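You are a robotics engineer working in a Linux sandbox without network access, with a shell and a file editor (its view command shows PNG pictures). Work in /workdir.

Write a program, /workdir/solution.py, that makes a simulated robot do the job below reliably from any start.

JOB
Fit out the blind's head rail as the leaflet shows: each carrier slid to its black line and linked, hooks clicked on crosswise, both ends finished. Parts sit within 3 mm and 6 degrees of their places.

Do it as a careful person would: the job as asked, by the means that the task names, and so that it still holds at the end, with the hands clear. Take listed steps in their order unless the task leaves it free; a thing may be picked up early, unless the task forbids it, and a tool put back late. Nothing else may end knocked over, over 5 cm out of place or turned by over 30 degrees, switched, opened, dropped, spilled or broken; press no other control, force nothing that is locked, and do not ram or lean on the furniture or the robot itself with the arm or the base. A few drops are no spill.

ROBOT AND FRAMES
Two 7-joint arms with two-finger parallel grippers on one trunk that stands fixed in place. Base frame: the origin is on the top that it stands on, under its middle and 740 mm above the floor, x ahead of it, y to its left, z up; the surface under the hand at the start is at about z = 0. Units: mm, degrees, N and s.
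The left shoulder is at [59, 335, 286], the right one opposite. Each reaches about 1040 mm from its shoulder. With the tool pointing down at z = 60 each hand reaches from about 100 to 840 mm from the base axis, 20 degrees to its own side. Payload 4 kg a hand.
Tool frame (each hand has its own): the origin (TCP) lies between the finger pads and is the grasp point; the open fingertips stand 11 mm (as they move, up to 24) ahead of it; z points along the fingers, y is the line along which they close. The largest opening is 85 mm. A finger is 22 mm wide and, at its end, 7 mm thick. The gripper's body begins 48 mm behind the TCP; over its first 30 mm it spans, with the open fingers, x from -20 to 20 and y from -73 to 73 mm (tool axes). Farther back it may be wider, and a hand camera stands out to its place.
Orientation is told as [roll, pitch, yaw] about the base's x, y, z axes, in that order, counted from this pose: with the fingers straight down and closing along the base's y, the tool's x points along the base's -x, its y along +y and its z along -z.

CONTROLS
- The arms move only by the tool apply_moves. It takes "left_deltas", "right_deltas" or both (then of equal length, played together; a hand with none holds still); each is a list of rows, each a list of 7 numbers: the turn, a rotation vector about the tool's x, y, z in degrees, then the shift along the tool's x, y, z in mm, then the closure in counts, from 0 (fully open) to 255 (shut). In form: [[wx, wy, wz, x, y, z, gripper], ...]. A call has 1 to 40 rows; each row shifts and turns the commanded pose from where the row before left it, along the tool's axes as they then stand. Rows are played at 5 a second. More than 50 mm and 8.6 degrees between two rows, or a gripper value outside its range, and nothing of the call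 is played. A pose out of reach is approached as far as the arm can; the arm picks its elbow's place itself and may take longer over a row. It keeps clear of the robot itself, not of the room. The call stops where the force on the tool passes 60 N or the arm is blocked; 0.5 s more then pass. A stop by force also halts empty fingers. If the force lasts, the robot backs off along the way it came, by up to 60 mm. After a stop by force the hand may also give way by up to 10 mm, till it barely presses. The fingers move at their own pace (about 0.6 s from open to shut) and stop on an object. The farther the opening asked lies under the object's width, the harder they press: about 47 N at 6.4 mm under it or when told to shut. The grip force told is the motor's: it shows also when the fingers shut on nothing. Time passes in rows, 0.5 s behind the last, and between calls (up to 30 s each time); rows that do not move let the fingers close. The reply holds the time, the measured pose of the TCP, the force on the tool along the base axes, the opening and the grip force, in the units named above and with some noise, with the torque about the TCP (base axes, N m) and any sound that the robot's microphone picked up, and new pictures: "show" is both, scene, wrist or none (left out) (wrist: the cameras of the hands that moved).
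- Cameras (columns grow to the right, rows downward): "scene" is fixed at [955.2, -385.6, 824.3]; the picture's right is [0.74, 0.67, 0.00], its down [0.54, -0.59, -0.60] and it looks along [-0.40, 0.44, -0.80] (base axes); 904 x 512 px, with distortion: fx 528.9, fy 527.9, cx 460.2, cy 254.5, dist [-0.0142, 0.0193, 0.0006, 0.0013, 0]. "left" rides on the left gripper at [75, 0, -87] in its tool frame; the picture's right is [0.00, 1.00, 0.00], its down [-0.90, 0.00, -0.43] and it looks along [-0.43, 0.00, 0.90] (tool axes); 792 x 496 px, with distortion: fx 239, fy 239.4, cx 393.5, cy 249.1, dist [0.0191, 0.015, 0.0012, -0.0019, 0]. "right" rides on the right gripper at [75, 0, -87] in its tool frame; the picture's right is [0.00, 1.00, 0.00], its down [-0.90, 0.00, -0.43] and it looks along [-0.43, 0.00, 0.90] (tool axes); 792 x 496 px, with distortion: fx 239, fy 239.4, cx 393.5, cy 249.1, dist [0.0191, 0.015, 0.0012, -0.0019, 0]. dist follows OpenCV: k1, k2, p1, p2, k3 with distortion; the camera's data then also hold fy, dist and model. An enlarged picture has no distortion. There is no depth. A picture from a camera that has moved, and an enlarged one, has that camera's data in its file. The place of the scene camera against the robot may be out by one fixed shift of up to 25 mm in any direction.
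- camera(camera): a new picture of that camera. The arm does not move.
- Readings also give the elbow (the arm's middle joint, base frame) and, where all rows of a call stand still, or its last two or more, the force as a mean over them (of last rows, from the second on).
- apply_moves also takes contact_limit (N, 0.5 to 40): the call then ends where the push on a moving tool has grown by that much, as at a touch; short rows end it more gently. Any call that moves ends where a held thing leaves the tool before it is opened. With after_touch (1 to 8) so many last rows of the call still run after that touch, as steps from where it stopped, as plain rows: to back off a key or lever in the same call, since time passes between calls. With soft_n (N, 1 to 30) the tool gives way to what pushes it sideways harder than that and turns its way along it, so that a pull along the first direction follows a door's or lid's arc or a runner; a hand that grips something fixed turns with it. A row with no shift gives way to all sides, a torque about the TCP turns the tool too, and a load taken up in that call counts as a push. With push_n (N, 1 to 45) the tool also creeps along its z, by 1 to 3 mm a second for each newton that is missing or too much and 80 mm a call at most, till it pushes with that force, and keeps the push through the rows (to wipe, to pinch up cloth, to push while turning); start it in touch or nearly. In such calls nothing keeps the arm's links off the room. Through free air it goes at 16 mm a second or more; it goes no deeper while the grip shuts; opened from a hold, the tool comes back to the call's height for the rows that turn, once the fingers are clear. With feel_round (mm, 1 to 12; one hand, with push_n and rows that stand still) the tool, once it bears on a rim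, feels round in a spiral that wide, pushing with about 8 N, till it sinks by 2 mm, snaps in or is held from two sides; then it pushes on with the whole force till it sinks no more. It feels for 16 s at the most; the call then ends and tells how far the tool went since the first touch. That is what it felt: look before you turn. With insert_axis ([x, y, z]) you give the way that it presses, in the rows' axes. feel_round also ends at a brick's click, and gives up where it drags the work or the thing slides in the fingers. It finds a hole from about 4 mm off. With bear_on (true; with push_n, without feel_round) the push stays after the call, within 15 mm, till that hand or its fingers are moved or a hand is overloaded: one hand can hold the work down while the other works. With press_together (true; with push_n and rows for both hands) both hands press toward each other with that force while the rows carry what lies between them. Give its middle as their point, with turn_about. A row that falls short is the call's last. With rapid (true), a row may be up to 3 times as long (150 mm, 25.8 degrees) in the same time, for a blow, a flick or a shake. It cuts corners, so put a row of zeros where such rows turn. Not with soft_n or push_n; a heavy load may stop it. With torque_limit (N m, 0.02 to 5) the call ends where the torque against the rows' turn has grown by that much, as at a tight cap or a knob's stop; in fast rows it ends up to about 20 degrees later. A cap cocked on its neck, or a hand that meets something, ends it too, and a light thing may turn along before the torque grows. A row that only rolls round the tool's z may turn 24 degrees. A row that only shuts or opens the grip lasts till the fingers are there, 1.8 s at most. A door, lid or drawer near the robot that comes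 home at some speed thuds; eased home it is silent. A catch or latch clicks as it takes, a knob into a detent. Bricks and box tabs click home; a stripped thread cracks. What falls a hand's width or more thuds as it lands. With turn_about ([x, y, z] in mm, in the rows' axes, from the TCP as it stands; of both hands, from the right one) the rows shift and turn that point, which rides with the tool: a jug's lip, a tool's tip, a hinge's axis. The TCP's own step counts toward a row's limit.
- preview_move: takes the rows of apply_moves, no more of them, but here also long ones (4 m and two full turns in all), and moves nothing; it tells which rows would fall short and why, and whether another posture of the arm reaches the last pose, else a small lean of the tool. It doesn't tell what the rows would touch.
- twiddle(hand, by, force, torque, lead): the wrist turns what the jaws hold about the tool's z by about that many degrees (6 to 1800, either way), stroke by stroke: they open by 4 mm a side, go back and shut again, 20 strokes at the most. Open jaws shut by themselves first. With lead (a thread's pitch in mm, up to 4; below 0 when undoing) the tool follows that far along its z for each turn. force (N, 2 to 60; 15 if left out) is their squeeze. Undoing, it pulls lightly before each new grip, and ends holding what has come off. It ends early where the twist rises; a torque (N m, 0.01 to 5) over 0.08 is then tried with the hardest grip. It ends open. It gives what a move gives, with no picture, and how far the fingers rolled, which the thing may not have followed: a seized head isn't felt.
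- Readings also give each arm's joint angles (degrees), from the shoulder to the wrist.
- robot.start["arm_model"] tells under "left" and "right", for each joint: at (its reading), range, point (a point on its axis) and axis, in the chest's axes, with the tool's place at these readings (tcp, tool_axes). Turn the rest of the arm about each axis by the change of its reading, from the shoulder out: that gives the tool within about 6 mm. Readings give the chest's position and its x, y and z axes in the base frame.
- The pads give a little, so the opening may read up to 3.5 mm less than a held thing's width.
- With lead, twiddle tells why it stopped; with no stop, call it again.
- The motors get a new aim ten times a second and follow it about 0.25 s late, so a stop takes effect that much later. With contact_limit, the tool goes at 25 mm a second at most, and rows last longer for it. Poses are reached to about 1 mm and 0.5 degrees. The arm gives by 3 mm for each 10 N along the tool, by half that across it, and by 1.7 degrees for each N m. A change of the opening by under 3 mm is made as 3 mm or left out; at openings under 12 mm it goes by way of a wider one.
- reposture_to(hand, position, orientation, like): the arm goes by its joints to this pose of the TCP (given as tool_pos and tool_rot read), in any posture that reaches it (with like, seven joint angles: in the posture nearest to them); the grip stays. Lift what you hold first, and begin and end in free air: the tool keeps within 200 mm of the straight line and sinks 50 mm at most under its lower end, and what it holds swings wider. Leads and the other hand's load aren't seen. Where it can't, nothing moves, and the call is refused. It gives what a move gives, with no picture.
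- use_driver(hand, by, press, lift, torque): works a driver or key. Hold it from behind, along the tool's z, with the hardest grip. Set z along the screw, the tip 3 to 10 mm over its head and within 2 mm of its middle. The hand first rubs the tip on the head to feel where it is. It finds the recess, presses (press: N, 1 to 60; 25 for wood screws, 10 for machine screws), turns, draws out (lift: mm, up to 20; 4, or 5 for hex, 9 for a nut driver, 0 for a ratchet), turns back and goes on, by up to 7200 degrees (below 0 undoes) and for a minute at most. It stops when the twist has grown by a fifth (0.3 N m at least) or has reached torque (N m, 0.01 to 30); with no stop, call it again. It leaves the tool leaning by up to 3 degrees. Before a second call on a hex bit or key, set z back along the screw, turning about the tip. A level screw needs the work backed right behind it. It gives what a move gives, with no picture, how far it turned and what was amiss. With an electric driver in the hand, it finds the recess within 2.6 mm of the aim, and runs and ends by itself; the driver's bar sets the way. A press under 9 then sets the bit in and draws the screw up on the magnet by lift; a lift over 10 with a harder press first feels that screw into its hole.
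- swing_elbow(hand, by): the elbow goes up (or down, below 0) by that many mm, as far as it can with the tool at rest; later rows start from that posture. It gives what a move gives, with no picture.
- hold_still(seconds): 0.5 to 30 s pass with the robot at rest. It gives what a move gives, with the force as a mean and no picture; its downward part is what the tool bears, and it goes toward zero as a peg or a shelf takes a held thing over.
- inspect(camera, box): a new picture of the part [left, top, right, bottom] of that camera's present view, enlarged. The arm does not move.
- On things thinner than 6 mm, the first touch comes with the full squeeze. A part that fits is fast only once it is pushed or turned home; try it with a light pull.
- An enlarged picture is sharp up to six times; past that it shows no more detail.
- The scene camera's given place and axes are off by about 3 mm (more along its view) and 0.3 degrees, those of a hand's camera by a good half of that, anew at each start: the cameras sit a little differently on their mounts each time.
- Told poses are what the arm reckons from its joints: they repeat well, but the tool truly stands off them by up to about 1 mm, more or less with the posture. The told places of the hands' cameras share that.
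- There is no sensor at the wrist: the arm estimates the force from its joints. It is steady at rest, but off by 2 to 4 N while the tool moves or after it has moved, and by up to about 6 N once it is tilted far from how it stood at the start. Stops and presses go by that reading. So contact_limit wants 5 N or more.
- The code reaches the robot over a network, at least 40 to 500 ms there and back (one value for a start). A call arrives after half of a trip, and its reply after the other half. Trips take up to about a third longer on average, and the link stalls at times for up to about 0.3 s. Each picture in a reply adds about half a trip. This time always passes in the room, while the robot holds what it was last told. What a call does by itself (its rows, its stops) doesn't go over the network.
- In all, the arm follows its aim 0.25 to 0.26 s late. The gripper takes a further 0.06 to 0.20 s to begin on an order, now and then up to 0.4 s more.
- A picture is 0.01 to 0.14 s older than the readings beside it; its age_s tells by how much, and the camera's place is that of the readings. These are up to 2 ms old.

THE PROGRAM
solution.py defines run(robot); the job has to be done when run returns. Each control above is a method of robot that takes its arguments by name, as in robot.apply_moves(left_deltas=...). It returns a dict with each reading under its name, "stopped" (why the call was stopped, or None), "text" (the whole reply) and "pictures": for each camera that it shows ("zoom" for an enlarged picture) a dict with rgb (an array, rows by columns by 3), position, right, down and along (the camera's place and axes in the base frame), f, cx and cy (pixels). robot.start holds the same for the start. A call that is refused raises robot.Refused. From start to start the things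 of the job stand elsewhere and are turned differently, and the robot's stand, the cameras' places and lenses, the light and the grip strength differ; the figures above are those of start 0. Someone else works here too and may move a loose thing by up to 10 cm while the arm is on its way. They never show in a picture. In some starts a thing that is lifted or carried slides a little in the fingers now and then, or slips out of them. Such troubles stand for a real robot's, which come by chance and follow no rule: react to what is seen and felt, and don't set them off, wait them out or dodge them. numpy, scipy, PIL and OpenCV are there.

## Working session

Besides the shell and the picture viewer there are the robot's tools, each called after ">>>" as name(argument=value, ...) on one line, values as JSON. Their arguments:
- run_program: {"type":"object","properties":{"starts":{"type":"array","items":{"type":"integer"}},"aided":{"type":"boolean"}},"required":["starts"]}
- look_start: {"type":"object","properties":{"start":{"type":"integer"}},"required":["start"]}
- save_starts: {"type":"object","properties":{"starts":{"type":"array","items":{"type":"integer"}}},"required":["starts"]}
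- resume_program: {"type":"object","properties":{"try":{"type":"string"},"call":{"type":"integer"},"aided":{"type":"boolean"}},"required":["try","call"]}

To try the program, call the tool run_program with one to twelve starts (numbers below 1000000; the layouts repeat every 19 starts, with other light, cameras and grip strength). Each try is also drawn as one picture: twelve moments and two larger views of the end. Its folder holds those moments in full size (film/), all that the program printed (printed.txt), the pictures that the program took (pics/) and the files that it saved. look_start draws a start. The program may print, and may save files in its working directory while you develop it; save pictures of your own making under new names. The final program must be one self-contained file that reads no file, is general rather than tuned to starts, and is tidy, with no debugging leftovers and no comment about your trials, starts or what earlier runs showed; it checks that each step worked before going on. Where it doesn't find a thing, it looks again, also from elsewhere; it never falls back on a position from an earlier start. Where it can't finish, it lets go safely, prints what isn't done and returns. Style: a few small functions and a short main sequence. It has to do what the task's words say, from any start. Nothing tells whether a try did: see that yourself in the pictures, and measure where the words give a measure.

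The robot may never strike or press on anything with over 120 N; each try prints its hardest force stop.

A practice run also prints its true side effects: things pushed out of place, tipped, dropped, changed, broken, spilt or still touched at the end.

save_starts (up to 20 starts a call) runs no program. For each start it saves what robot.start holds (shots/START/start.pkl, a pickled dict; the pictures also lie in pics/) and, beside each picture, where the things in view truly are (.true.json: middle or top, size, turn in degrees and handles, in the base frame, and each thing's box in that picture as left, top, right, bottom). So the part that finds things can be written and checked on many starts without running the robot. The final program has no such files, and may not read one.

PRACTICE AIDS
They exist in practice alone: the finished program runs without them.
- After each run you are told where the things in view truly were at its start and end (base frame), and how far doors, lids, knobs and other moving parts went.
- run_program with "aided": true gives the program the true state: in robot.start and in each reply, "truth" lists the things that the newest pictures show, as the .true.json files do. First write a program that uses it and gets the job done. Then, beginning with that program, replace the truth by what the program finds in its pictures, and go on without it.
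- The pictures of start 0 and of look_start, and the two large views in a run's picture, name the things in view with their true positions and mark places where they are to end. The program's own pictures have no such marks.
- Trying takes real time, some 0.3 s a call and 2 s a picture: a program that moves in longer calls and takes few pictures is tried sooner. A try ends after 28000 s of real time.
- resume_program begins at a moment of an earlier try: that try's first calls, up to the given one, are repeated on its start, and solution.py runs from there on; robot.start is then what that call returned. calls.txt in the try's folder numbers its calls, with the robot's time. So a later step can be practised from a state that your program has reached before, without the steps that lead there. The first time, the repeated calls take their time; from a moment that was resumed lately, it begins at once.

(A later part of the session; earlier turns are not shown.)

```bash
cd /workdir; cat src/h_moves.py; cat src/c_parts.py
```

```text
# ---------------------------------------------------------------- moving and looking

FLAT = 9, 9, .3, .01, .01, .01


def cruise(bench, arm, goal, height):
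    """Goes to a pose by the lowest way, from a height up, that clears the leaflet."""
    ways = [arm.route(goal, z) for z in np.linspace(height, ALOFT, 5)]
    way = ways[-1] if bench.leaflet is None else max(ways, key=lambda way: min(bench.headroom(arm, way), 0))
    arm.go(*way, goal)
    arm.lift_elbow()


def travel(bench, arm, goal):
    """Takes an arm over all things to a pose, once the other has made way; the last way down is slow."""
    if arm is not bench.busy:
        park(bench)
        bench.busy = arm
    height = CRUISE + 32 * bool(arm.load)
    above = shift(z=max(height - goal[2, 3], 0)) @ goal
    if abs(arm.joints[2]) > 75:
        arm.unwind()
    try:
        cruise(bench, arm, above, height)
    except OutOfReach:
        arm.unwind()
        cruise(bench, arm, above, height)
    if goal[2, 3] < height:
        arm.creep(goal)


def park(bench):
    arm = bench.busy
    travel(bench, arm, upright_tool(PARKED * [1, arm.sign, 1], 180 + 50 * arm.sign))


def easiest(bench, options):
    """Which of the options (arm, tool poses, extra cost) is best to reach."""
    costs = [extra + arm.strain(np.array(tools)).mean() + .2 * max(-bench.headroom(arm, tools), 0)
             + .8 * (arm is not bench.busy) for arm, tools, extra in options]
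    require(np.isfinite(min(costs)), 'a place is out of reach')
    return np.argmin(costs + bench.whim(len(costs)) / 2)


def survey(bench):
    """Looks over the whole table; after a setback, from other places."""
    aside = np.random.default_rng(bench.setbacks).uniform(-1, 1, 2) * (15, 60) * bool(bench.setbacks)
    views = []
    for arm in bench.arms:
        for x in (590, 305):
            travel(bench, arm, upright_tool([x + aside[0], (220 + aside[1]) * arm.sign, ALOFT], 180))
            if not arm.calibrated:
                arm.calibrate()
            arm.set_fingers(85.2)
            views += [arm.photo(box(x - 180, x + 235, y0 * arm.sign, y1 * arm.sign, 0, 0))
                      for y0, y1 in ((80, 560), (-330, 50))]
        arm.unwind()
        require(arm.calibrated, f'the {arm.side} camera did not find its fingers')
    bench.take_stock(views)


def recognise(bench, part, views, thorough):
    """The pose and score of a loose part in close views; if need be, it is tried every way up."""
    shape = part.kind.shape
    tried = functools.partial(identify, shape, views=views, grain=1., reaches=(3, 2, 1.2, .7, .4), breadth=8)

    def likeliest():
        return best((part.kind.settled(T), score * (not bench.sunk(shape, T))) for T, score in results)

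    results = [fit(shape, part.T, views), *tried(bench.resting(part.kind, part.middle), spans=(18, 18, 6))]
    results += [fit(shape, shift(z=z) @ best(results)[0], views) for z in (-6, -3, 3, 6)]
    if thorough and likeliest()[1] < .58:
        turns = Rotation.random(800, random_state=bench.setbacks).as_matrix()
        results += tried([pose(part.middle, R) @ shift(*-shape.middle) for R in turns], spans=(16, 16, 16))
    return likeliest()


def look_closely(bench, part, taker=None):
    """Finds just how a part and its neighbours lie, from two sides; if it can, with the arm that will take it."""
    pair = [upright_tool([30, 55 * s, 105]) for s in SIDES]
    options = [(arm, [shift(*part.middle) @ turn(yaw * Z) @ turn(lean * Y) @ T for T in pair],
                abs(lean) / 15 + 20 * (taker not in (None, arm)))
               for arm in bench.arms for yaw in range(0, 360, 30) for lean in (0, -20, 20)]
    arm, tools, _ = options[easiest(bench, options)]
    views = []
    for tool in sorted(tools, key=lambda T: mismatch(T, arm.T)[0]):
        travel(bench, arm, tool)
        views.append(arm.photo(part.middle + box(-55, 55, -55, 55, 0, 0)).behind([(RAIL, bench.rail)]))
    T, score = recognise(bench, part, views, True)
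    require(score > .42, f'the {part.kind.name} is not where it was')
    part.T = T
    part.seen_by |= {arm, taker}
    for other in bench.loose:
        if other is not part and norm(other.middle - part.middle) < 65:
            T, score = recognise(bench, other, views, False)
            other.T = T if score > .5 and gap(other.kind.shape, T, part.kind.shape, part.T) > -2 else other.T


def track_rail(bench, view):
    """Sets the rail's pose right by its edges and black lines in a close view; it may have been pushed along."""
    view, slack = view.behind(bench.assembly()[1:]), (20, 20, .01, .01, .01, 1)
    rail, _ = best(fit(RAIL, bench.rail @ shift(y=y), [view], (3, 2, 1.2, .7), slack) for y in range(-12, 13, 4))
    near, far = (locate(RAIL.across(), [rail @ shift(x) for x in np.arange(*span, .5)], [view], (0, 0, 0), .5, 5,
                        reaches=(1, .6), slack=(9, *[.01] * 5)) for span in ((-18, 18), (-58, -18)))
    rail, score = far if far[1] > near[1] + .25 else near
    require(score > .4, 'the lines on the rail do not show')
    rail, score = fit(RAIL, rail, [view], (1.2, .7, .4), slack)
    require(score > .4, 'the rail is not where it was')
    bench.rail = rail


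def track_part(bench, view, step, span, slack=(9, .3, .1, .01, .01, .01)):
    """The pose in the rail of a fitted part that is sought so far along it in a close view, or None."""
    shape, view = SEATS[step][0].shape, view.behind(bench.assembly(step))
    poses = [bench.rail @ shift(x) @ bench.fitted[step] for x in np.arange(-span, span, .8)]
    top = shape.points[shape.points[:, 2] > shape.middle[2]]
    shown = np.array([view.shows(moved(T, top)).mean() for T in poses])
    poses = list(itertools.compress(poses, shown >= .4 * shown.max()))
    T, score = locate(shape, poses, [view], (0, 0, 0), .6, 20, reaches=(1.8, 1.2, .7, .4), slack=slack)
    return inv(bench.rail) @ T if score > (.36 if shape is PLUG.shape else .42) else None


def track_load(arm, view):
    """Sets the grasp right; the part may have slid or swung between the pads."""
    (shape, T), axes = arm.held, abs(arm.grasp[:3, :3])
    T, score = fit(shape, T, [view], slack=np.r_[axes @ (.8, .5, .5), axes @ (.3, .5, .3)])
    swung = [arm.T @ shift(z=z) @ turn(a * Y, 20 * Z) @ inv(arm.grasp) for a in range(-24, 25, 6) for z in (0, 4)]
    slid = locate(shape, swung, [view], (8, 8, 0), .7, slack=np.r_[axes @ (5, .5, 5), axes @ (.3, 9, .3)])
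    T, score = best([(T, score + .08), slid])
    require(score > .4 and all(mismatch(inv(T) @ arm.T, arm.grasp) < (7, 12)), 'the part sits askew in the fingers')
    arm.grasp = inv(T) @ arm.T


# ---------------------------------------------------------------- the parts
# Each part's own axes are those it has in the finished rail: x toward the open end, z up.

def slider(half, *extras):
    return Shape([box(-half, half, -16.5, 16.5, 0, 19, 1.3), box(-half, half, -9.5, 9.5, 16, 36), *extras],
                 [hole(np.array([s * half, 0, 9.5]), s * X, 3.9) for s in SIDES])


def tip_length(opening):
    """How far the fingertips stand ahead of the TCP."""
    return np.sqrt(57.15 ** 2 - (opening / 2 - 4.9) ** 2) - 32.05


def pads(opening):
    """The two finger pads in the tool's axes."""
    tip, inner, a = tip_length(opening), opening / 2, np.radians(np.arange(0, 91, 22.5))
    rim = [(11, tip - 37.4), *zip(6.2 + 4.8 * np.cos(a), tip - 4.8 + 4.8 * np.sin(a))]
    seam = np.array([[11, inner + 1.55, tip - 37.4], [11, inner + 1.55, tip - 4.8]])
    return Shape([[(k * x, s * y, z) for x, z in rim for k in SIDES for y in (inner, inner + 6.6)] for s in SIDES],
                 [(seam * [1, s, 1], X) for s in SIDES], step=1)


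@functools.cache
def hand(opening, whole=True):
    """The gripper in the tool's axes: whole, or just what its own camera can see."""
    pad = [(x, y, z) for x, z in ((6.2, 0), (9.6, 1.4), (11, 4.8), (11, 38)) for y in (0, 6.6)]
    lever = [(11, 6, 20), (11, 6.6, 6), (11, 15, 14), (13.5, 31, 45), (13.5, 31, 60), (13.5, 3, 60)]
    fingers = [[(k * x, s * (opening / 2 + y), tip_length(opening) - z) for x, y, z in outline for k in SIDES]
               for outline in (pad, lever) for s in SIDES]
    body = [box(-40, 40, -46, 46, -310, -78), box(30, 98, -24, 24, -205, -72)]
    return Shape(fingers + [box(-20, 20, -73, 73, -90, -44)] + body * whole, step=4)


class Kind:
    """A kind of part: its shape and colour, the sides it can lie on and the handles it can be held by.

    A rest is a direction that points down, the upright one first; the first few (steady) serve to set it down.
    A handle is a closing direction, a width and a middle; the first is the one that it is fitted by."""

    def __init__(self, name, shape, colour, rests, steady, handles, depth, two_way=True):
        self.name, self.shape, self.colour, self.handles, self.depth = name, shape, colour, handles, depth
        self.steady, self.twins = steady, [np.eye(4), turn(180 * Z)][:1 + two_way]
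        self.rests = []
        for down in unit(np.array(rests, float)):
            T = turn(angle(down, -Z) * unit(np.cross(down, -Z) + 1e-6 * X))
            self.rests.append(shift(*-moved(T, shape.middle)[:2], -moved(T, shape.corners)[:, 2].min()) @ T)

    def settled(self, T):
        """A pose as that twin which lies most like a rest: squarely on it if it nearly does, and not in the table."""
        T, up = max(((T @ twin, (T @ twin)[:3, :3] @ rest[2, :3]) for twin in self.twins for rest in self.rests),
                    key=lambda pair: pair[1][2])
        if angle(up, Z) < 3.5:
            T = turn(np.degrees(np.cross(up, Z)), moved(T, self.shape.middle)) @ T
        return shift(z=max(-moved(T, self.shape.corners)[:, 2].min(), 0)) @ T

    def lying(self, step, sides=None):
        """Its poses at rest on the origin, turned in steps of so many degrees."""
        return np.array([turn(yaw * Z) @ rest for rest in self.rests[:sides] for yaw in range(0, 360, step)])


SIDES = (-1, 1)
LENGTH, LINES, SPINDLE, FLOOR = 430., np.linspace(55, 379, 5), 14.8, 3.1
SLANTS = [turn(a * Z)[:3, 0] for a in (30, 60, 120, 150)]
FACETS = [turn(a * Z)[:3, 0] for a in np.arange(-11.25, 160, 22.5)]
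LEAFLET = Shape([[(x, y, z) for y in (-210, 210) for x, z in ((0, 0), (-148.5, 257), (-152, 257), (-160, 0))]], step=4)
RAIL = Shape([box(0, 34, -20.7, 20.7, 0, 32), lathe((3, 32), (3, 43), (2, 44), x=SPINDLE),
              box(34, LENGTH, -19.8, 19.8, 0, FLOOR),
              moved(shift(z=13) @ turn(90 * Y), lathe((3, 34), (3, 425.2), (1, 427.2), sides=16)),
              *(box(34, LENGTH, s * 16.95, s * 19.8, FLOOR, 23.3) for s in SIDES),
              *(box(34, LENGTH, s * 10.45, s * 19.8, 23.3, 26) for s in SIDES)],
             [patch(x - .95, x + .95, s * 11.4, s * 18.9, 26) for x in LINES for s in SIDES], step=2)
CARRIER = Kind('carrier', slider(18, lathe((4.8, 36), (4.8, 40.6)), lathe((3, 40.6), (3, 48), (2, 49)),
                                 *(lathe((2.2, 36), (2.2, 39.1), (.8, 40.8), x=s * 14.45, sides=12) for s in SIDES)),
               'beige', [-Z, X, Y, (0, 17, 7)], 2, [(Y, 19, 30 * Z), (Y, 33, 11 * Z), (X, 36, 22 * Z)], 5)
STOP = Kind('end stop', slider(7), 'red', [-Z, X, Y, (0, 17, 7), Z], 2,
            [(Y, 19, 30 * Z), (Y, 33, 10 * Z), (X, 14, 20 * Z)], 5)
PLUG = Kind('end plug', Shape([box(0, 12, -21, 21, .3, 32, 1.3), box(-11.8, 0, -16.4, 16.4, 4.2, 22)],
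                              [hole(np.array([-11.8, 0, 13]), -X, 3.9)]),
            'grey', [-Z, X, Y, -Y, Z, -X, (-3.9, 0, -11.8), (-9.7, 0, 11.8)], 6,
            [(Y, 42, (9, 0, 20)), (Y, 42, (6, 0, 14)), (X, 23.8, 14 * Z), (Z, 31.7, (6, 0, 16))], 8, two_way=False)
LINK = Kind('link', Shape([box(-33.5, 33.5, -6.5, 6.5, 0, 4), box(-11.9, 11.9, -6.5, 6.5, 4, 13.8)],
                          [patch(s * 21, s * 31, -2.9, 2.9, z, n) for s in SIDES for z, n in ((4, Z), (0, -Z))]),
            'blue', [-Z, Y, Z], 2, [(Y, 13, 8 * Z), (X, 23.8, 10 * Z), (X, 67, 2 * Z), (Z, 13.8, 7 * Z),
                                    (X, 23.8, (0, -3.5, 13)), (X, 67, (0, -3.5, 3.8))], 5.5)
HOOK = Kind('hook', Shape([lathe((13.5, 0), (13.5, 3), sides=32), lathe((7, 3), (7, 12.4), (6.3, 13)),
                           *(box(s * .9, s * 3.1, -6, 6, 13, 33) for s in SIDES)], [hole(0 * Z, -Z, 4.05)]),
            'black', [-Z, (30, 0, 10.4), (0, 30, 7.5)], 3,
            [(X, 6.2, 23 * Z), (Y, 12, 21 * Z), *((a, 13.5, 21 * Z) for a in SLANTS),
             (Z, 33, 16.5 * Z), (X, 27, 1.5 * Z), (Y, 27, 1.5 * Z)], 9)
EYE = Kind('wand eye', Shape([lathe((8, 0), (8, 18.5), (6.5, 20)),
                              moved(shift(z=25.1) @ turn(90 * X), lathe((7, -2), (7, 2)))],
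                             [hole(0 * Z, -Z, 4.05), *(hole(np.array([0, 2 * s, 25.1]), s * Y, 4) for s in SIDES)]),
           'yellow', [-Z, *FACETS], 3, [(Y, 4, 26 * Z), *((a, 16, 11 * Z) for a in FACETS)], 4.8)
SLIDERS = CARRIER, STOP, PLUG
LANE = Shape([box(LENGTH, LENGTH + 68, -36, 36, -5, 60), box(0, LENGTH, -14, 14, 5, 60)], step=4)
MIDWAYS = (LINES[1:] + LINES[:-1]) / 2
SEATS = [*((CARRIER, shift(x, 0, FLOOR)) for x in LINES), (STOP, shift(LENGTH - 19.2, 0, FLOOR)), (PLUG, shift(LENGTH)),
         *((LINK, shift(x, 0, FLOOR + 36)) for x in MIDWAYS), *((HOOK, shift(x, 0, FLOOR + 40.4)) for x in LINES),
         (EYE, shift(SPINDLE, 0, 32))]
```

```bash
cd /workdir; cat src/a_geo.py src/b_view.py src/d_scene.py
```

```text
import collections
import contextlib
import copy
import functools
import itertools

import cv2
import numpy as np
from numpy.lib.stride_tricks import sliding_window_view
from scipy.spatial import ConvexHull
from scipy.spatial.transform import Rotation

X, Y, Z = np.eye(3)
inv = np.linalg.inv


# ---------------------------------------------------------------- geometry

def pose(at=(0, 0, 0), axes=np.eye(3)):
    T = np.eye(4)
    T[:3, :3], T[:3, 3] = axes, at
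    return T


def shift(x=0., y=0., z=0.):
    return pose((x, y, z))


def turn(vector, about=(0, 0, 0)):
    """Rotation by a rotation vector in degrees about a point."""
    R = Rotation.from_rotvec(np.array(vector, float), degrees=True).as_matrix()
    return pose(about - R @ about, R)


def turn_between(A, B):
    """Rotation vector from pose A to pose B, in degrees and A's axes."""
    return Rotation.from_matrix(A[:3, :3].T @ B[:3, :3]).as_rotvec(degrees=True)


def mismatch(A, B):
    """How far two poses lie apart, in mm and in degrees."""
    return np.array([norm((B - A)[:3, 3]), norm(turn_between(A, B))])


def blend(A, B, share):
    T = A @ turn(share * turn_between(A, B))
    T[:3, 3] += share * (B - A)[:3, 3]
    return T


def moved(T, points):
    return np.asarray(points, float) @ T[:3, :3].T + T[:3, 3]


def norm(v):
    return np.linalg.norm(v, axis=-1)


def unit(v):
    return v / (norm(v)[..., None] + 1e-12)


def angle(a, b):
    return np.degrees(np.arccos(np.clip(unit(a) @ unit(b), -1, 1)))


def box(x0, x1, y0, y1, z0, z1, radius=0.):
    """Corner points of a box, with rounded edges if a radius is given."""
    mid, half = np.array([x0 + x1, y0 + y1, z0 + z1]) / 2, np.abs([x1 - x0, y1 - y0, z1 - z0]) / 2
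    signs = np.array(list(itertools.product((-1, 1), repeat=3)))
    bulge = unit(np.array(list(itertools.product((0., 1.), repeat=3)))[1:]) if radius else np.zeros((1, 3))
    return (mid + signs[:, None] * (half - radius + radius * bulge)).reshape(-1, 3)


def lathe(*rings, x=0., sides=24):
    """Corner points of a round body about z; each ring is (radius, height)."""
    a = np.arange(sides) * 2 * np.pi / sides
    return np.vstack([np.c_[x + r * np.cos(a), r * np.sin(a), np.full(sides, z)] for r, z in rings])


def hole(at, normal, radius):
    """Outline of a round hole in a face."""
    u = unit(np.cross(normal, [.3, .5, .8]))
    a = np.arange(20)[:, None] * np.pi / 10
    return at + radius * (np.cos(a) * u + np.sin(a) * np.cross(normal, u)), normal


def patch(x0, x1, y0, y1, z, normal=Z):
    """Outline of a slot or a printed mark in a level face."""
    return np.array([[x0, y0, z], [x1, y0, z], [x1, y1, z], [x0, y1, z]], float), normal


class Shape:
    """A union of convex solids with outlines on its faces, sampled along its edges."""

    def __init__(self, solids, outlines=(), step=1.5):
        self.solids = [np.asarray(s, float) for s in solids]
        hulls = [ConvexHull(s) for s in self.solids]
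        faces = [np.unique(h.equations.round(3), axis=0) for h in hulls]
        self.planes, self.first = np.vstack(faces), np.cumsum([0] + [len(f) for f in faces[:-1]])
        self.corners = np.vstack(self.solids)
        self.middle = (self.corners.min(0) + self.corners.max(0)) / 2
        self.radius = norm(self.corners - self.middle).max()
        edges = [(loop[i - 1], loop[i], n, n) for loop, n in outlines for i in range(len(loop))]
        for h in hulls:
            for i, k in itertools.product(range(len(h.simplices)), range(3)):
                n, m = h.equations[i, :3], h.equations[h.neighbors[i, k], :3]
                if i < h.neighbors[i, k] and n @ m < .999:
                    edges.append((*h.points[np.delete(h.simplices[i], k)], n, m))
        rows = []
        for a, b, n, m in edges:
            count = int(np.ceil(norm(b - a) / step)) if norm(b - a) > .5 or n @ m == 1 else 0
            rows += [(*(a + (b - a) * (i + .5) / count), *unit(b - a), *n, *m, norm(b - a) / count)
                     for i in range(count)]
        rows = np.array(rows)
        p, n, m = rows[:, :3], rows[:, 6:9], rows[:, 9:12]
        drawn, crease = (n * m).sum(1) > .9999, (n * m).sum(1) < .8
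        filled = sum(self.distance(p + .15 * unit(i * n + j * m + 1e-9)) < 0 for i in (-1, 1) for j in (-1, 1))
        keep = drawn | (self.distance(p) > -.05) & ~(crease & (filled % 2 == 0))
        self.points, self.tangents, self.faces = p[keep], rows[keep, 3:6], rows[keep, 6:12].reshape(-1, 2, 3)
        self.lengths, self.sharp = rows[keep, 12], (drawn | crease)[keep]

    def across(self):
        """The same shape with only the edges that run across its x."""
        shape, keep = copy.copy(self), abs(self.tangents[:, 0]) < .5
        for name in ('points', 'tangents', 'faces', 'lengths', 'sharp'):
            setattr(shape, name, getattr(self, name)[keep])
        return shape

    def distance(self, points):
        """How far points lie outside the shape (a lower bound; below 0 inside)."""
        d = points @ self.planes[:, :3].T + self.planes[:, 3]
        return np.maximum.reduceat(d, self.first, axis=1).min(1)

    def hides(self, points, eye, margin=-.25):
        """Which points the shape, grown by a margin, hides from the eye."""
        near = (points @ self.planes[:, :3].T + self.planes[:, 3] - margin).astype(np.float32)
        far = (self.planes[:, :3] @ eye + self.planes[:, 3] - margin).astype(np.float32)
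        t = near / (near - far + 1e-9)
        enter = np.maximum.reduceat(np.where(near > 0, np.where(far > 0, 2, t), 0), self.first, axis=1)
        leave = np.minimum.reduceat(np.where((near <= 0) & (far > 0), t, 1), self.first, axis=1)
        return (enter < leave).any(1)

    def seen_edges(self, eye):
        """Indices of the edge samples that show from the eye."""
        front = np.einsum('ikj,ij->ik', self.faces, unit(eye - self.points)) > .01
        seen = np.flatnonzero((front[:, 0] != front[:, 1]) | self.sharp & front[:, 0])
        return seen[~self.hides(self.points[seen], eye)]


def gap(shape, T, other, U):
    """About how far apart two placed shapes are; below 0 where they overlap."""
    M = inv(T) @ U
    rough = max(shape.distance(moved(M, [other.middle]))[0] - other.radius,
                other.distance(moved(inv(M), [shape.middle]))[0] - shape.radius)
    if rough > 25:
        return rough
    return min(shape.distance(moved(M, other.points)).min(), other.distance(moved(inv(M), shape.points)).min())


def best(results):
    """The pose and score with the highest score."""
    return max(results, key=lambda result: result[1])


# ---------------------------------------------------------------- fitting shapes to pictures

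class View:
    """An enlarged picture, its camera's pose and the shapes that block its sight."""

    def __init__(self, picture, camera):
        self.rgb, self.f, self.pose = picture['rgb'], picture['f'], camera
        self.centre = np.array([picture['cx'], picture['cy']])
        self.blockers, self.tensors, self.maps, self.focus = [], {}, {}, None

    def within(self, mask):
        """The same view, with only the edges in or beside a mask."""
        view = copy.copy(self)
        view.tensors, view.maps, view.focus = {}, {}, cv2.dilate(np.float32(mask), np.ones((9, 9)))
        return view

    def behind(self, things):
        """The same view, with more placed shapes that block its sight."""
        view = copy.copy(self)
        view.blockers = self.blockers + things
        return view

    @property
    def eye(self):
        return self.pose[:3, 3]

    def project(self, points):
        p = (np.asarray(points, float) - self.eye) @ self.pose[:3, :3]
        return p[..., :2] / np.maximum(p[..., 2:], 1) * self.f + self.centre

    def off_middle(self, point):
        return norm(self.project(point) - np.array(self.rgb.shape[1::-1]) / 2)

    def pixels_per_mm(self, points):
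        return self.f / np.maximum((points - self.eye) @ self.pose[:3, 2], 1)

    def shows(self, points, border=3):
        """Which points lie in the picture and behind no blocker."""
        uv = self.project(points)
        ok = ((uv > border) & (uv < np.array(self.rgb.shape[1::-1]) - 1 - border)).all(1)
        for shape, T in self.blockers:
            if ok.any():
                ok[ok] = ~shape.hides(moved(inv(T), points[ok]), moved(inv(T), self.eye), .4)
        return ok

    def tensor(self, level):
        """Products of the colour gradients in the picture halved so many times."""
        if level not in self.tensors:
            image = np.sqrt(self.rgb.astype(np.float32) + 6)
            for _ in range(level):
                image = cv2.pyrDown(image)
            image = cv2.GaussianBlur(image, (0, 0), .7 if level else 1.1)
            gx, gy = (cv2.Sobel(image, cv2.CV_32F, d, 1 - d, scale=1 / 8) for d in (1, 0))
            self.tensors[level] = np.dstack([(gx * gx).sum(2), (gx * gy).sum(2), (gy * gy).sum(2)])
            if self.focus is not None:
                self.tensors[level] *= cv2.resize(self.focus, image.shape[1::-1])[..., None]
        return self.tensors[level]

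    def edge_maps(self, level):
        """How likely an edge is at each pixel of that halved picture, for twelve directions."""
        if level not in self.maps:
            a = np.arange(12) * np.pi / 12
            squares = [contrast(self.tensor(level), n) ** 2 for n in np.c_[np.cos(a), np.sin(a)]]
            self.maps[level] = np.pad(np.float32([c / (c + .15 ** 2) for c in squares]), ((0, 0), (99, 99), (99, 99)))
        return self.maps[level]

    def edges(self, shape, T):
        """The shape's visible edge samples: points, their pixels, normals in the picture, weights."""
        seen = shape.seen_edges(moved(inv(T), self.eye))
        seen = seen[self.shows(moved(T, shape.points[seen]))]
        points = moved(T, shape.points[seen])
        uv = self.project(points)
        along = self.project(points + shape.tangents[seen] @ T[:3, :3].T) - uv
        weights = shape.lengths[seen] * norm(along) / self.pixels_per_mm(points)
        return points, uv, unit(along[:, ::-1] * [1, -1]), weights


def contrast(tensor, normals):
    """Strength of the edges that run square to the normals."""
    nx, ny = normals[..., 0], normals[..., 1]
    across = nx * nx * tensor[..., 0] + 2 * nx * ny * tensor[..., 1] + ny * ny * tensor[..., 2]
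    return np.sqrt(np.maximum(across - 4 * (tensor[..., 0] + tensor[..., 2] - across), 0))


def nearest_edges(view, uv, normals, reach):
    """Offsets (pixels) and strengths (0 to 1) of the best edges within reach along the normals."""
    level = int(np.clip(np.log2(reach / 3), 0, 3))
    size = 2 ** level
    taps = np.arange(-int(reach / size) - 2, int(reach / size) + 3)
    at = (uv[:, None] / size + taps[:, None] * normals[:, None]).astype(np.float32)
    c = contrast(cv2.remap(view.tensor(level), at, None, cv2.INTER_LINEAR), normals[:, None])
    before, mid, after = c[:, :-2], c[:, 1:-1], c[:, 2:]
    peak = (mid > before) & (mid >= after)
    offsets = size * (taps[1:-1] + peak * .5 * (after - before) / np.maximum(2 * mid - before - after, 1e-6))
    strengths = peak * mid ** 2 / (mid ** 2 + .07 ** 2)
    best = (strengths * mid ** .25 * np.exp(-(offsets / reach) ** 2)).argmax(1)[:, None]
    return np.take_along_axis(offsets, best, 1)[:, 0], np.take_along_axis(strengths, best, 1)[:, 0]


def fit(shape, T, views, reaches=(3, 2, 1.2, .7, .4), slack=(20, 20, 20, 30, 30, 30)):
    """Moves a shape onto the edges in the views, within ever shorter reaches (mm).

    slack is how freely it shifts (mm) and turns (degrees) in its own axes.
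    Returns the pose and the share of its edges that the pictures bear out."""
    start, hold = T, np.diag(1 / np.square(slack))
    for reach in reaches:
        samples = []
        for view in views:
            points, uv, normals, weights = view.edges(shape, T)
            if len(points):
                scale = view.pixels_per_mm(points.mean(0))
                wide = max(reach * scale, 1.5)
                offsets, strengths = nearest_edges(view, uv, normals, wide)
                local, goal = moved(inv(T), points), (uv * normals).sum(1) + offsets
                samples.append((view, local, normals, goal, weights, strengths, scale, wide))
        if not samples:
            return T, 0.
        for _ in range(3):
            H, found, total = hold.copy(), 0., 10.
            g = hold @ np.r_[moved(inv(T) @ start, shape.middle) - shape.middle, turn_between(T, start)]
            for view, local, normals, goal, weights, strengths, scale, wide in samples:
                points = moved(T, local)
                miss = goal - (view.project(points) * normals).sum(1)
                p = (points - view.eye) @ view.pose[:3, :3]
                slope = np.c_[normals, -(normals * p[:, :2]).sum(1) / p[:, 2]] * view.f / p[:, 2:] / scale
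                slope = slope @ view.pose[:3, :3].T @ T[:3, :3]
                J = np.c_[slope, np.radians(np.cross(local - shape.middle, slope))]
                w = weights * strengths / (1 + (miss / wide * 2) ** 2) ** 2
                H, g = H + J.T * w @ J, g + J.T * w @ miss / scale
                found += (weights * strengths * np.exp(-(miss / wide) ** 2)).sum()
                total += weights.sum()
            step = np.linalg.solve(H, g)
            T = T @ shift(*step[:3]) @ turn(step[3:], shape.middle)
    return T, found / total


def search(shape, poses, views, spans=(0, 0, 0), grain=1.):
    """Shifts each pose within the spans to where most of its edges show; returns the poses, best first."""
    steps = np.stack(np.meshgrid(*(np.arange(-(s // grain), s // grain + 1) * grain for s in spans)), -1).reshape(-1, 3)
    points, layers, results = moved(poses[0], shape.points), [], []
    for view in views:
        shown = view.shows(points)
        middle = points[shown if shown.any() else ~shown].mean(0)
        level = int(np.clip(np.round(np.log2(view.pixels_per_mm(middle) * grain)), 0, 4))
        offsets = np.rint((view.project(middle + steps) - view.project(middle)) / 2 ** level)
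        du, dv = np.clip(offsets, -98, 98).astype(int).T
        windows = sliding_window_view(view.edge_maps(level), (np.ptp(dv) + 1, np.ptp(du) + 1), axis=(1, 2))
        layers.append((view, 2 ** level, windows, [99 + du.min(), 99 + dv.min()], dv - dv.min(), du - du.min()))
    for T in poses:
        found, total = np.zeros(len(steps)), 10.
        for view, size, windows, corner, dv, du in layers:
            _, uv, normals, weights = view.edges(shape, T)
            u, v = (np.rint(uv / size).astype(int) + corner).T
            directions = np.rint(np.arctan2(normals[:, 1], normals[:, 0]) * 12 / np.pi).astype(int) % 12
            found += np.tensordot(np.float32(weights), windows[directions, v, u], 1)[dv, du]
            total += weights.sum()
        results.append((found.max() / total, shift(*steps[found.argmax()]) @ T))
    return [T for _, T in sorted(results, key=lambda r: -r[0])]


def locate(shape, poses, views, spans, grain=1., tries=6, **options):
    """The best fit among the most promising poses, with its score."""
    return best(fit(shape, T, views, **options) for T in search(shape, poses, views, spans, grain)[:tries])


# ---------------------------------------------------------------- finding things

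CELL, BOARD, LEVEL = 2.5, 8., (20, 20, .01, .01, .01, 10)
GRID = np.dstack(np.meshgrid(np.arange(50, 920, CELL), np.arange(-720, 720, CELL), indexing='ij'))


def colours(view):
    """Masks of the colours of the job, judged against the green of the table."""
    red, green, blue = np.log(cv2.GaussianBlur(view.rgb, (0, 0), 1.2) + np.float32(8)).transpose(2, 0, 1)
    tints = np.dstack([red - blue, green - (red + blue) / 2, green])
    some = tints[::5, ::5].reshape(-1, 3)
    table = np.array([np.percentile(np.r_[some[abs(some[:, 1] - .14) < .05, 0], .1], 20), .13, 4.8])
    for _ in range(4):
        table = np.median(np.vstack([table, some[(abs(some - table) < [.15, .05, .7]).all(1)]]), 0)
    warm, leafy, bright = (tints - table).transpose(2, 0, 1)
    hue = leafy - np.interp(warm, (.2, .35, .5, .7, 1), (-.075, -.03, 0, .02, .04))
    beige = hue > np.median(np.r_[hue[(warm > .3) & (abs(hue) < .05) & (bright > 0)], np.full(9000, -.02)]) + .022
    plain = (leafy < -.065) & (leafy > -.35) & (warm > -.4) & (warm < np.where(bright < -1, .7, .2))
    masks = dict(table=(abs(warm) < .14) & (abs(leafy) < .06) & (bright > -1), plain=plain, white=plain & (bright > 0),
                 grey=plain & (abs(bright + .2) < .5), black=plain & (bright < -.4), blue=warm < -.45,
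                 red=(leafy < -.35) & (warm > .6), yellow=(leafy > .14) & (warm > .6),
                 wood=(warm > .25) & (leafy > -.1) & ~beige, beige=beige & (warm > .15) & (leafy < .14))
    return {name: cv2.morphologyEx(np.uint8(mask), cv2.MORPH_OPEN, np.ones((3, 3))) for name, mask in masks.items()}


def chart(views, masks, z):
    """A map at a height: the share of the views in which each cell lies in the view's mask."""
    found = seen = 0
    for view, mask in zip(views, masks):
        uv = np.float32(view.project(np.insert(GRID, 2, z, axis=2)))
        found = found + cv2.remap(np.float32(mask), uv, None, cv2.INTER_NEAREST)
        seen = seen + cv2.remap(np.ones(mask.shape, np.float32), uv, None, cv2.INTER_NEAREST)
    return found / np.maximum(seen, 1)


def patches(mask, least):
    """The places of the cells in each patch of a map that covers at least so many square mm, largest first."""
    _, labels, stats, _ = cv2.connectedComponentsWithStats(np.uint8(mask))
    areas = stats[1:, cv2.CC_STAT_AREA] * CELL ** 2
    return [np.float32(GRID[labels == i + 1]) for i in np.argsort(-areas) if areas[i] > least]


def placings(image, fields):
    """A few clearly different level poses whose weighted fields gather the most of a map."""
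    x, y = np.meshgrid(*[np.arange(-240, 241, 2 * CELL)] * 2, indexing='ij')
    pattern = np.float32(sum(weight * ((x0 <= x) & (x <= x1) & (y0 <= abs(y)) & (abs(y) <= y1))
                             for x0, x1, y0, y1, weight in fields))
    image, results = cv2.blur(np.float32(image), (2, 2))[::2, ::2], []
    for heading in np.arange(0, 360, 1.5):
        turned = cv2.warpAffine(pattern, cv2.getRotationMatrix2D((48, 48), heading, 1), pattern.shape)
        sums = cv2.filter2D(image, -1, turned, borderType=cv2.BORDER_CONSTANT)
        results.append((sums.max(), shift(*GRID[::2, ::2].reshape(-1, 2)[sums.argmax()]) @ turn(heading * Z)))
    poses = [T for _, T in sorted(results, key=lambda r: -r[0])]
    return [T for i, T in enumerate(poses[:80]) if all(any(mismatch(T, U) > (30, 5)) for U in poses[:i])][:5]


def silhouette(view, things, margin):
    """The pixels that placed shapes cover, with a margin in mm."""
    mask = np.zeros(view.rgb.shape[:2], np.uint8)
    for shape, T in things:
        rim = int(1 + 2 * margin * min(view.pixels_per_mm(moved(T, shape.middle)), 10))
        for solid in shape.solids:
            outline = cv2.convexHull(np.int32(np.clip(view.project(moved(T, solid)), -9999, 9999)))
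            cv2.polylines(cv2.fillConvexPoly(mask, outline, 1), [outline], True, 1, rim)
    return mask


def identify(shape, poses, views, spans, grain, reaches, breadth):
    """Fits of a part, each a pose and a score: the likeliest of the poses are also tried at a tilt."""
    poses = search(shape, poses, views, spans, 2.)[:breadth]
    tilts = [turn(a * X + b * Y + c * Z) for a, b, c in itertools.product((-16, 0, 16), (-16, 0, 16), (-7, 7))]
    for T in list(poses):
        middle = shift(*moved(T, shape.middle))
        poses += search(shape, [middle @ tilt @ inv(middle) @ T for tilt in tilts], views, (6, 6, 6), grain)[:1]
    return [fit(shape, T, views, reaches) for T in poses]


def find_rail(views, whites, greens, former):
    """Two white lips with a block at one end, amid the green; its former poses are tried too."""
    fields = [(-215, 215, 10, 20, 1), (-215, -181, 0, 10, 1), (-215, 215, 25, 35, -.5),
              (-235, -218, 0, 20, -1), (218, 235, 10, 20, -1)]
    guesses = [[T @ turn(a * Z) @ shift(-LENGTH / 2) for a in (-1, 0, 1, 179, 180, 181)]
               for T in placings(chart(views, whites, 26) - chart(views, greens, 26), fields)[:2]]
    return best(locate(RAIL, poses, views, (24, 24, 0), 1.5, 4, reaches=(4, 3, 2, 1.4), slack=LEVEL)
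                for poses in guesses + [[T] for T in former])


def find_leaflet(views, plains, greens, former):
    """A wide colourless field with a straight front edge; its former poses are tried too."""
    fields = [(-100, 0, 0, 210, .3), (3, 15, 0, 225, -2), (-30, 0, 213, 240, -2)]
    poses = placings(chart(views, plains, 0) - chart(views, greens, 0), fields)
    return best(fit(LEAFLET, T, views, (12, 8, 5, 3), LEVEL) for T in poses + former)


def find_table(views, greens):
    """A map of how far each cell lies inside the table's edge."""
    cells = np.vstack(patches(cv2.erode(np.uint8(chart(views, greens, 0) > .7), np.ones((5, 5))), 6000))
    outline = np.int32((cv2.convexHull(cells) - GRID[0, 0])[..., ::-1] / CELL)
    inside = cv2.fillConvexPoly(np.zeros(GRID.shape[:2], np.uint8), outline, 1)
    return CELL * cv2.distanceTransform(cv2.dilate(inside, np.ones((3, 3))), cv2.DIST_L2, 5)


def find_boards(views, woods, table):
    """The placed shapes of the boards that lie on the table."""
    cells = cv2.erode(np.uint8((chart(views, woods, BOARD) > .6) & (table > 3)), np.ones((2, 2)))
    outlines = map(cv2.minAreaRect, patches(cv2.morphologyEx(cells, cv2.MORPH_CLOSE, np.ones((9, 9))), 8000))
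    return [(Shape([box(-a / 2 - 2, a / 2 + 2, -b / 2 - 2, b / 2 + 2, -9, BOARD)], step=4), shift(*at) @ turn(yaw * Z))
            for at, (a, b), yaw in outlines]
```

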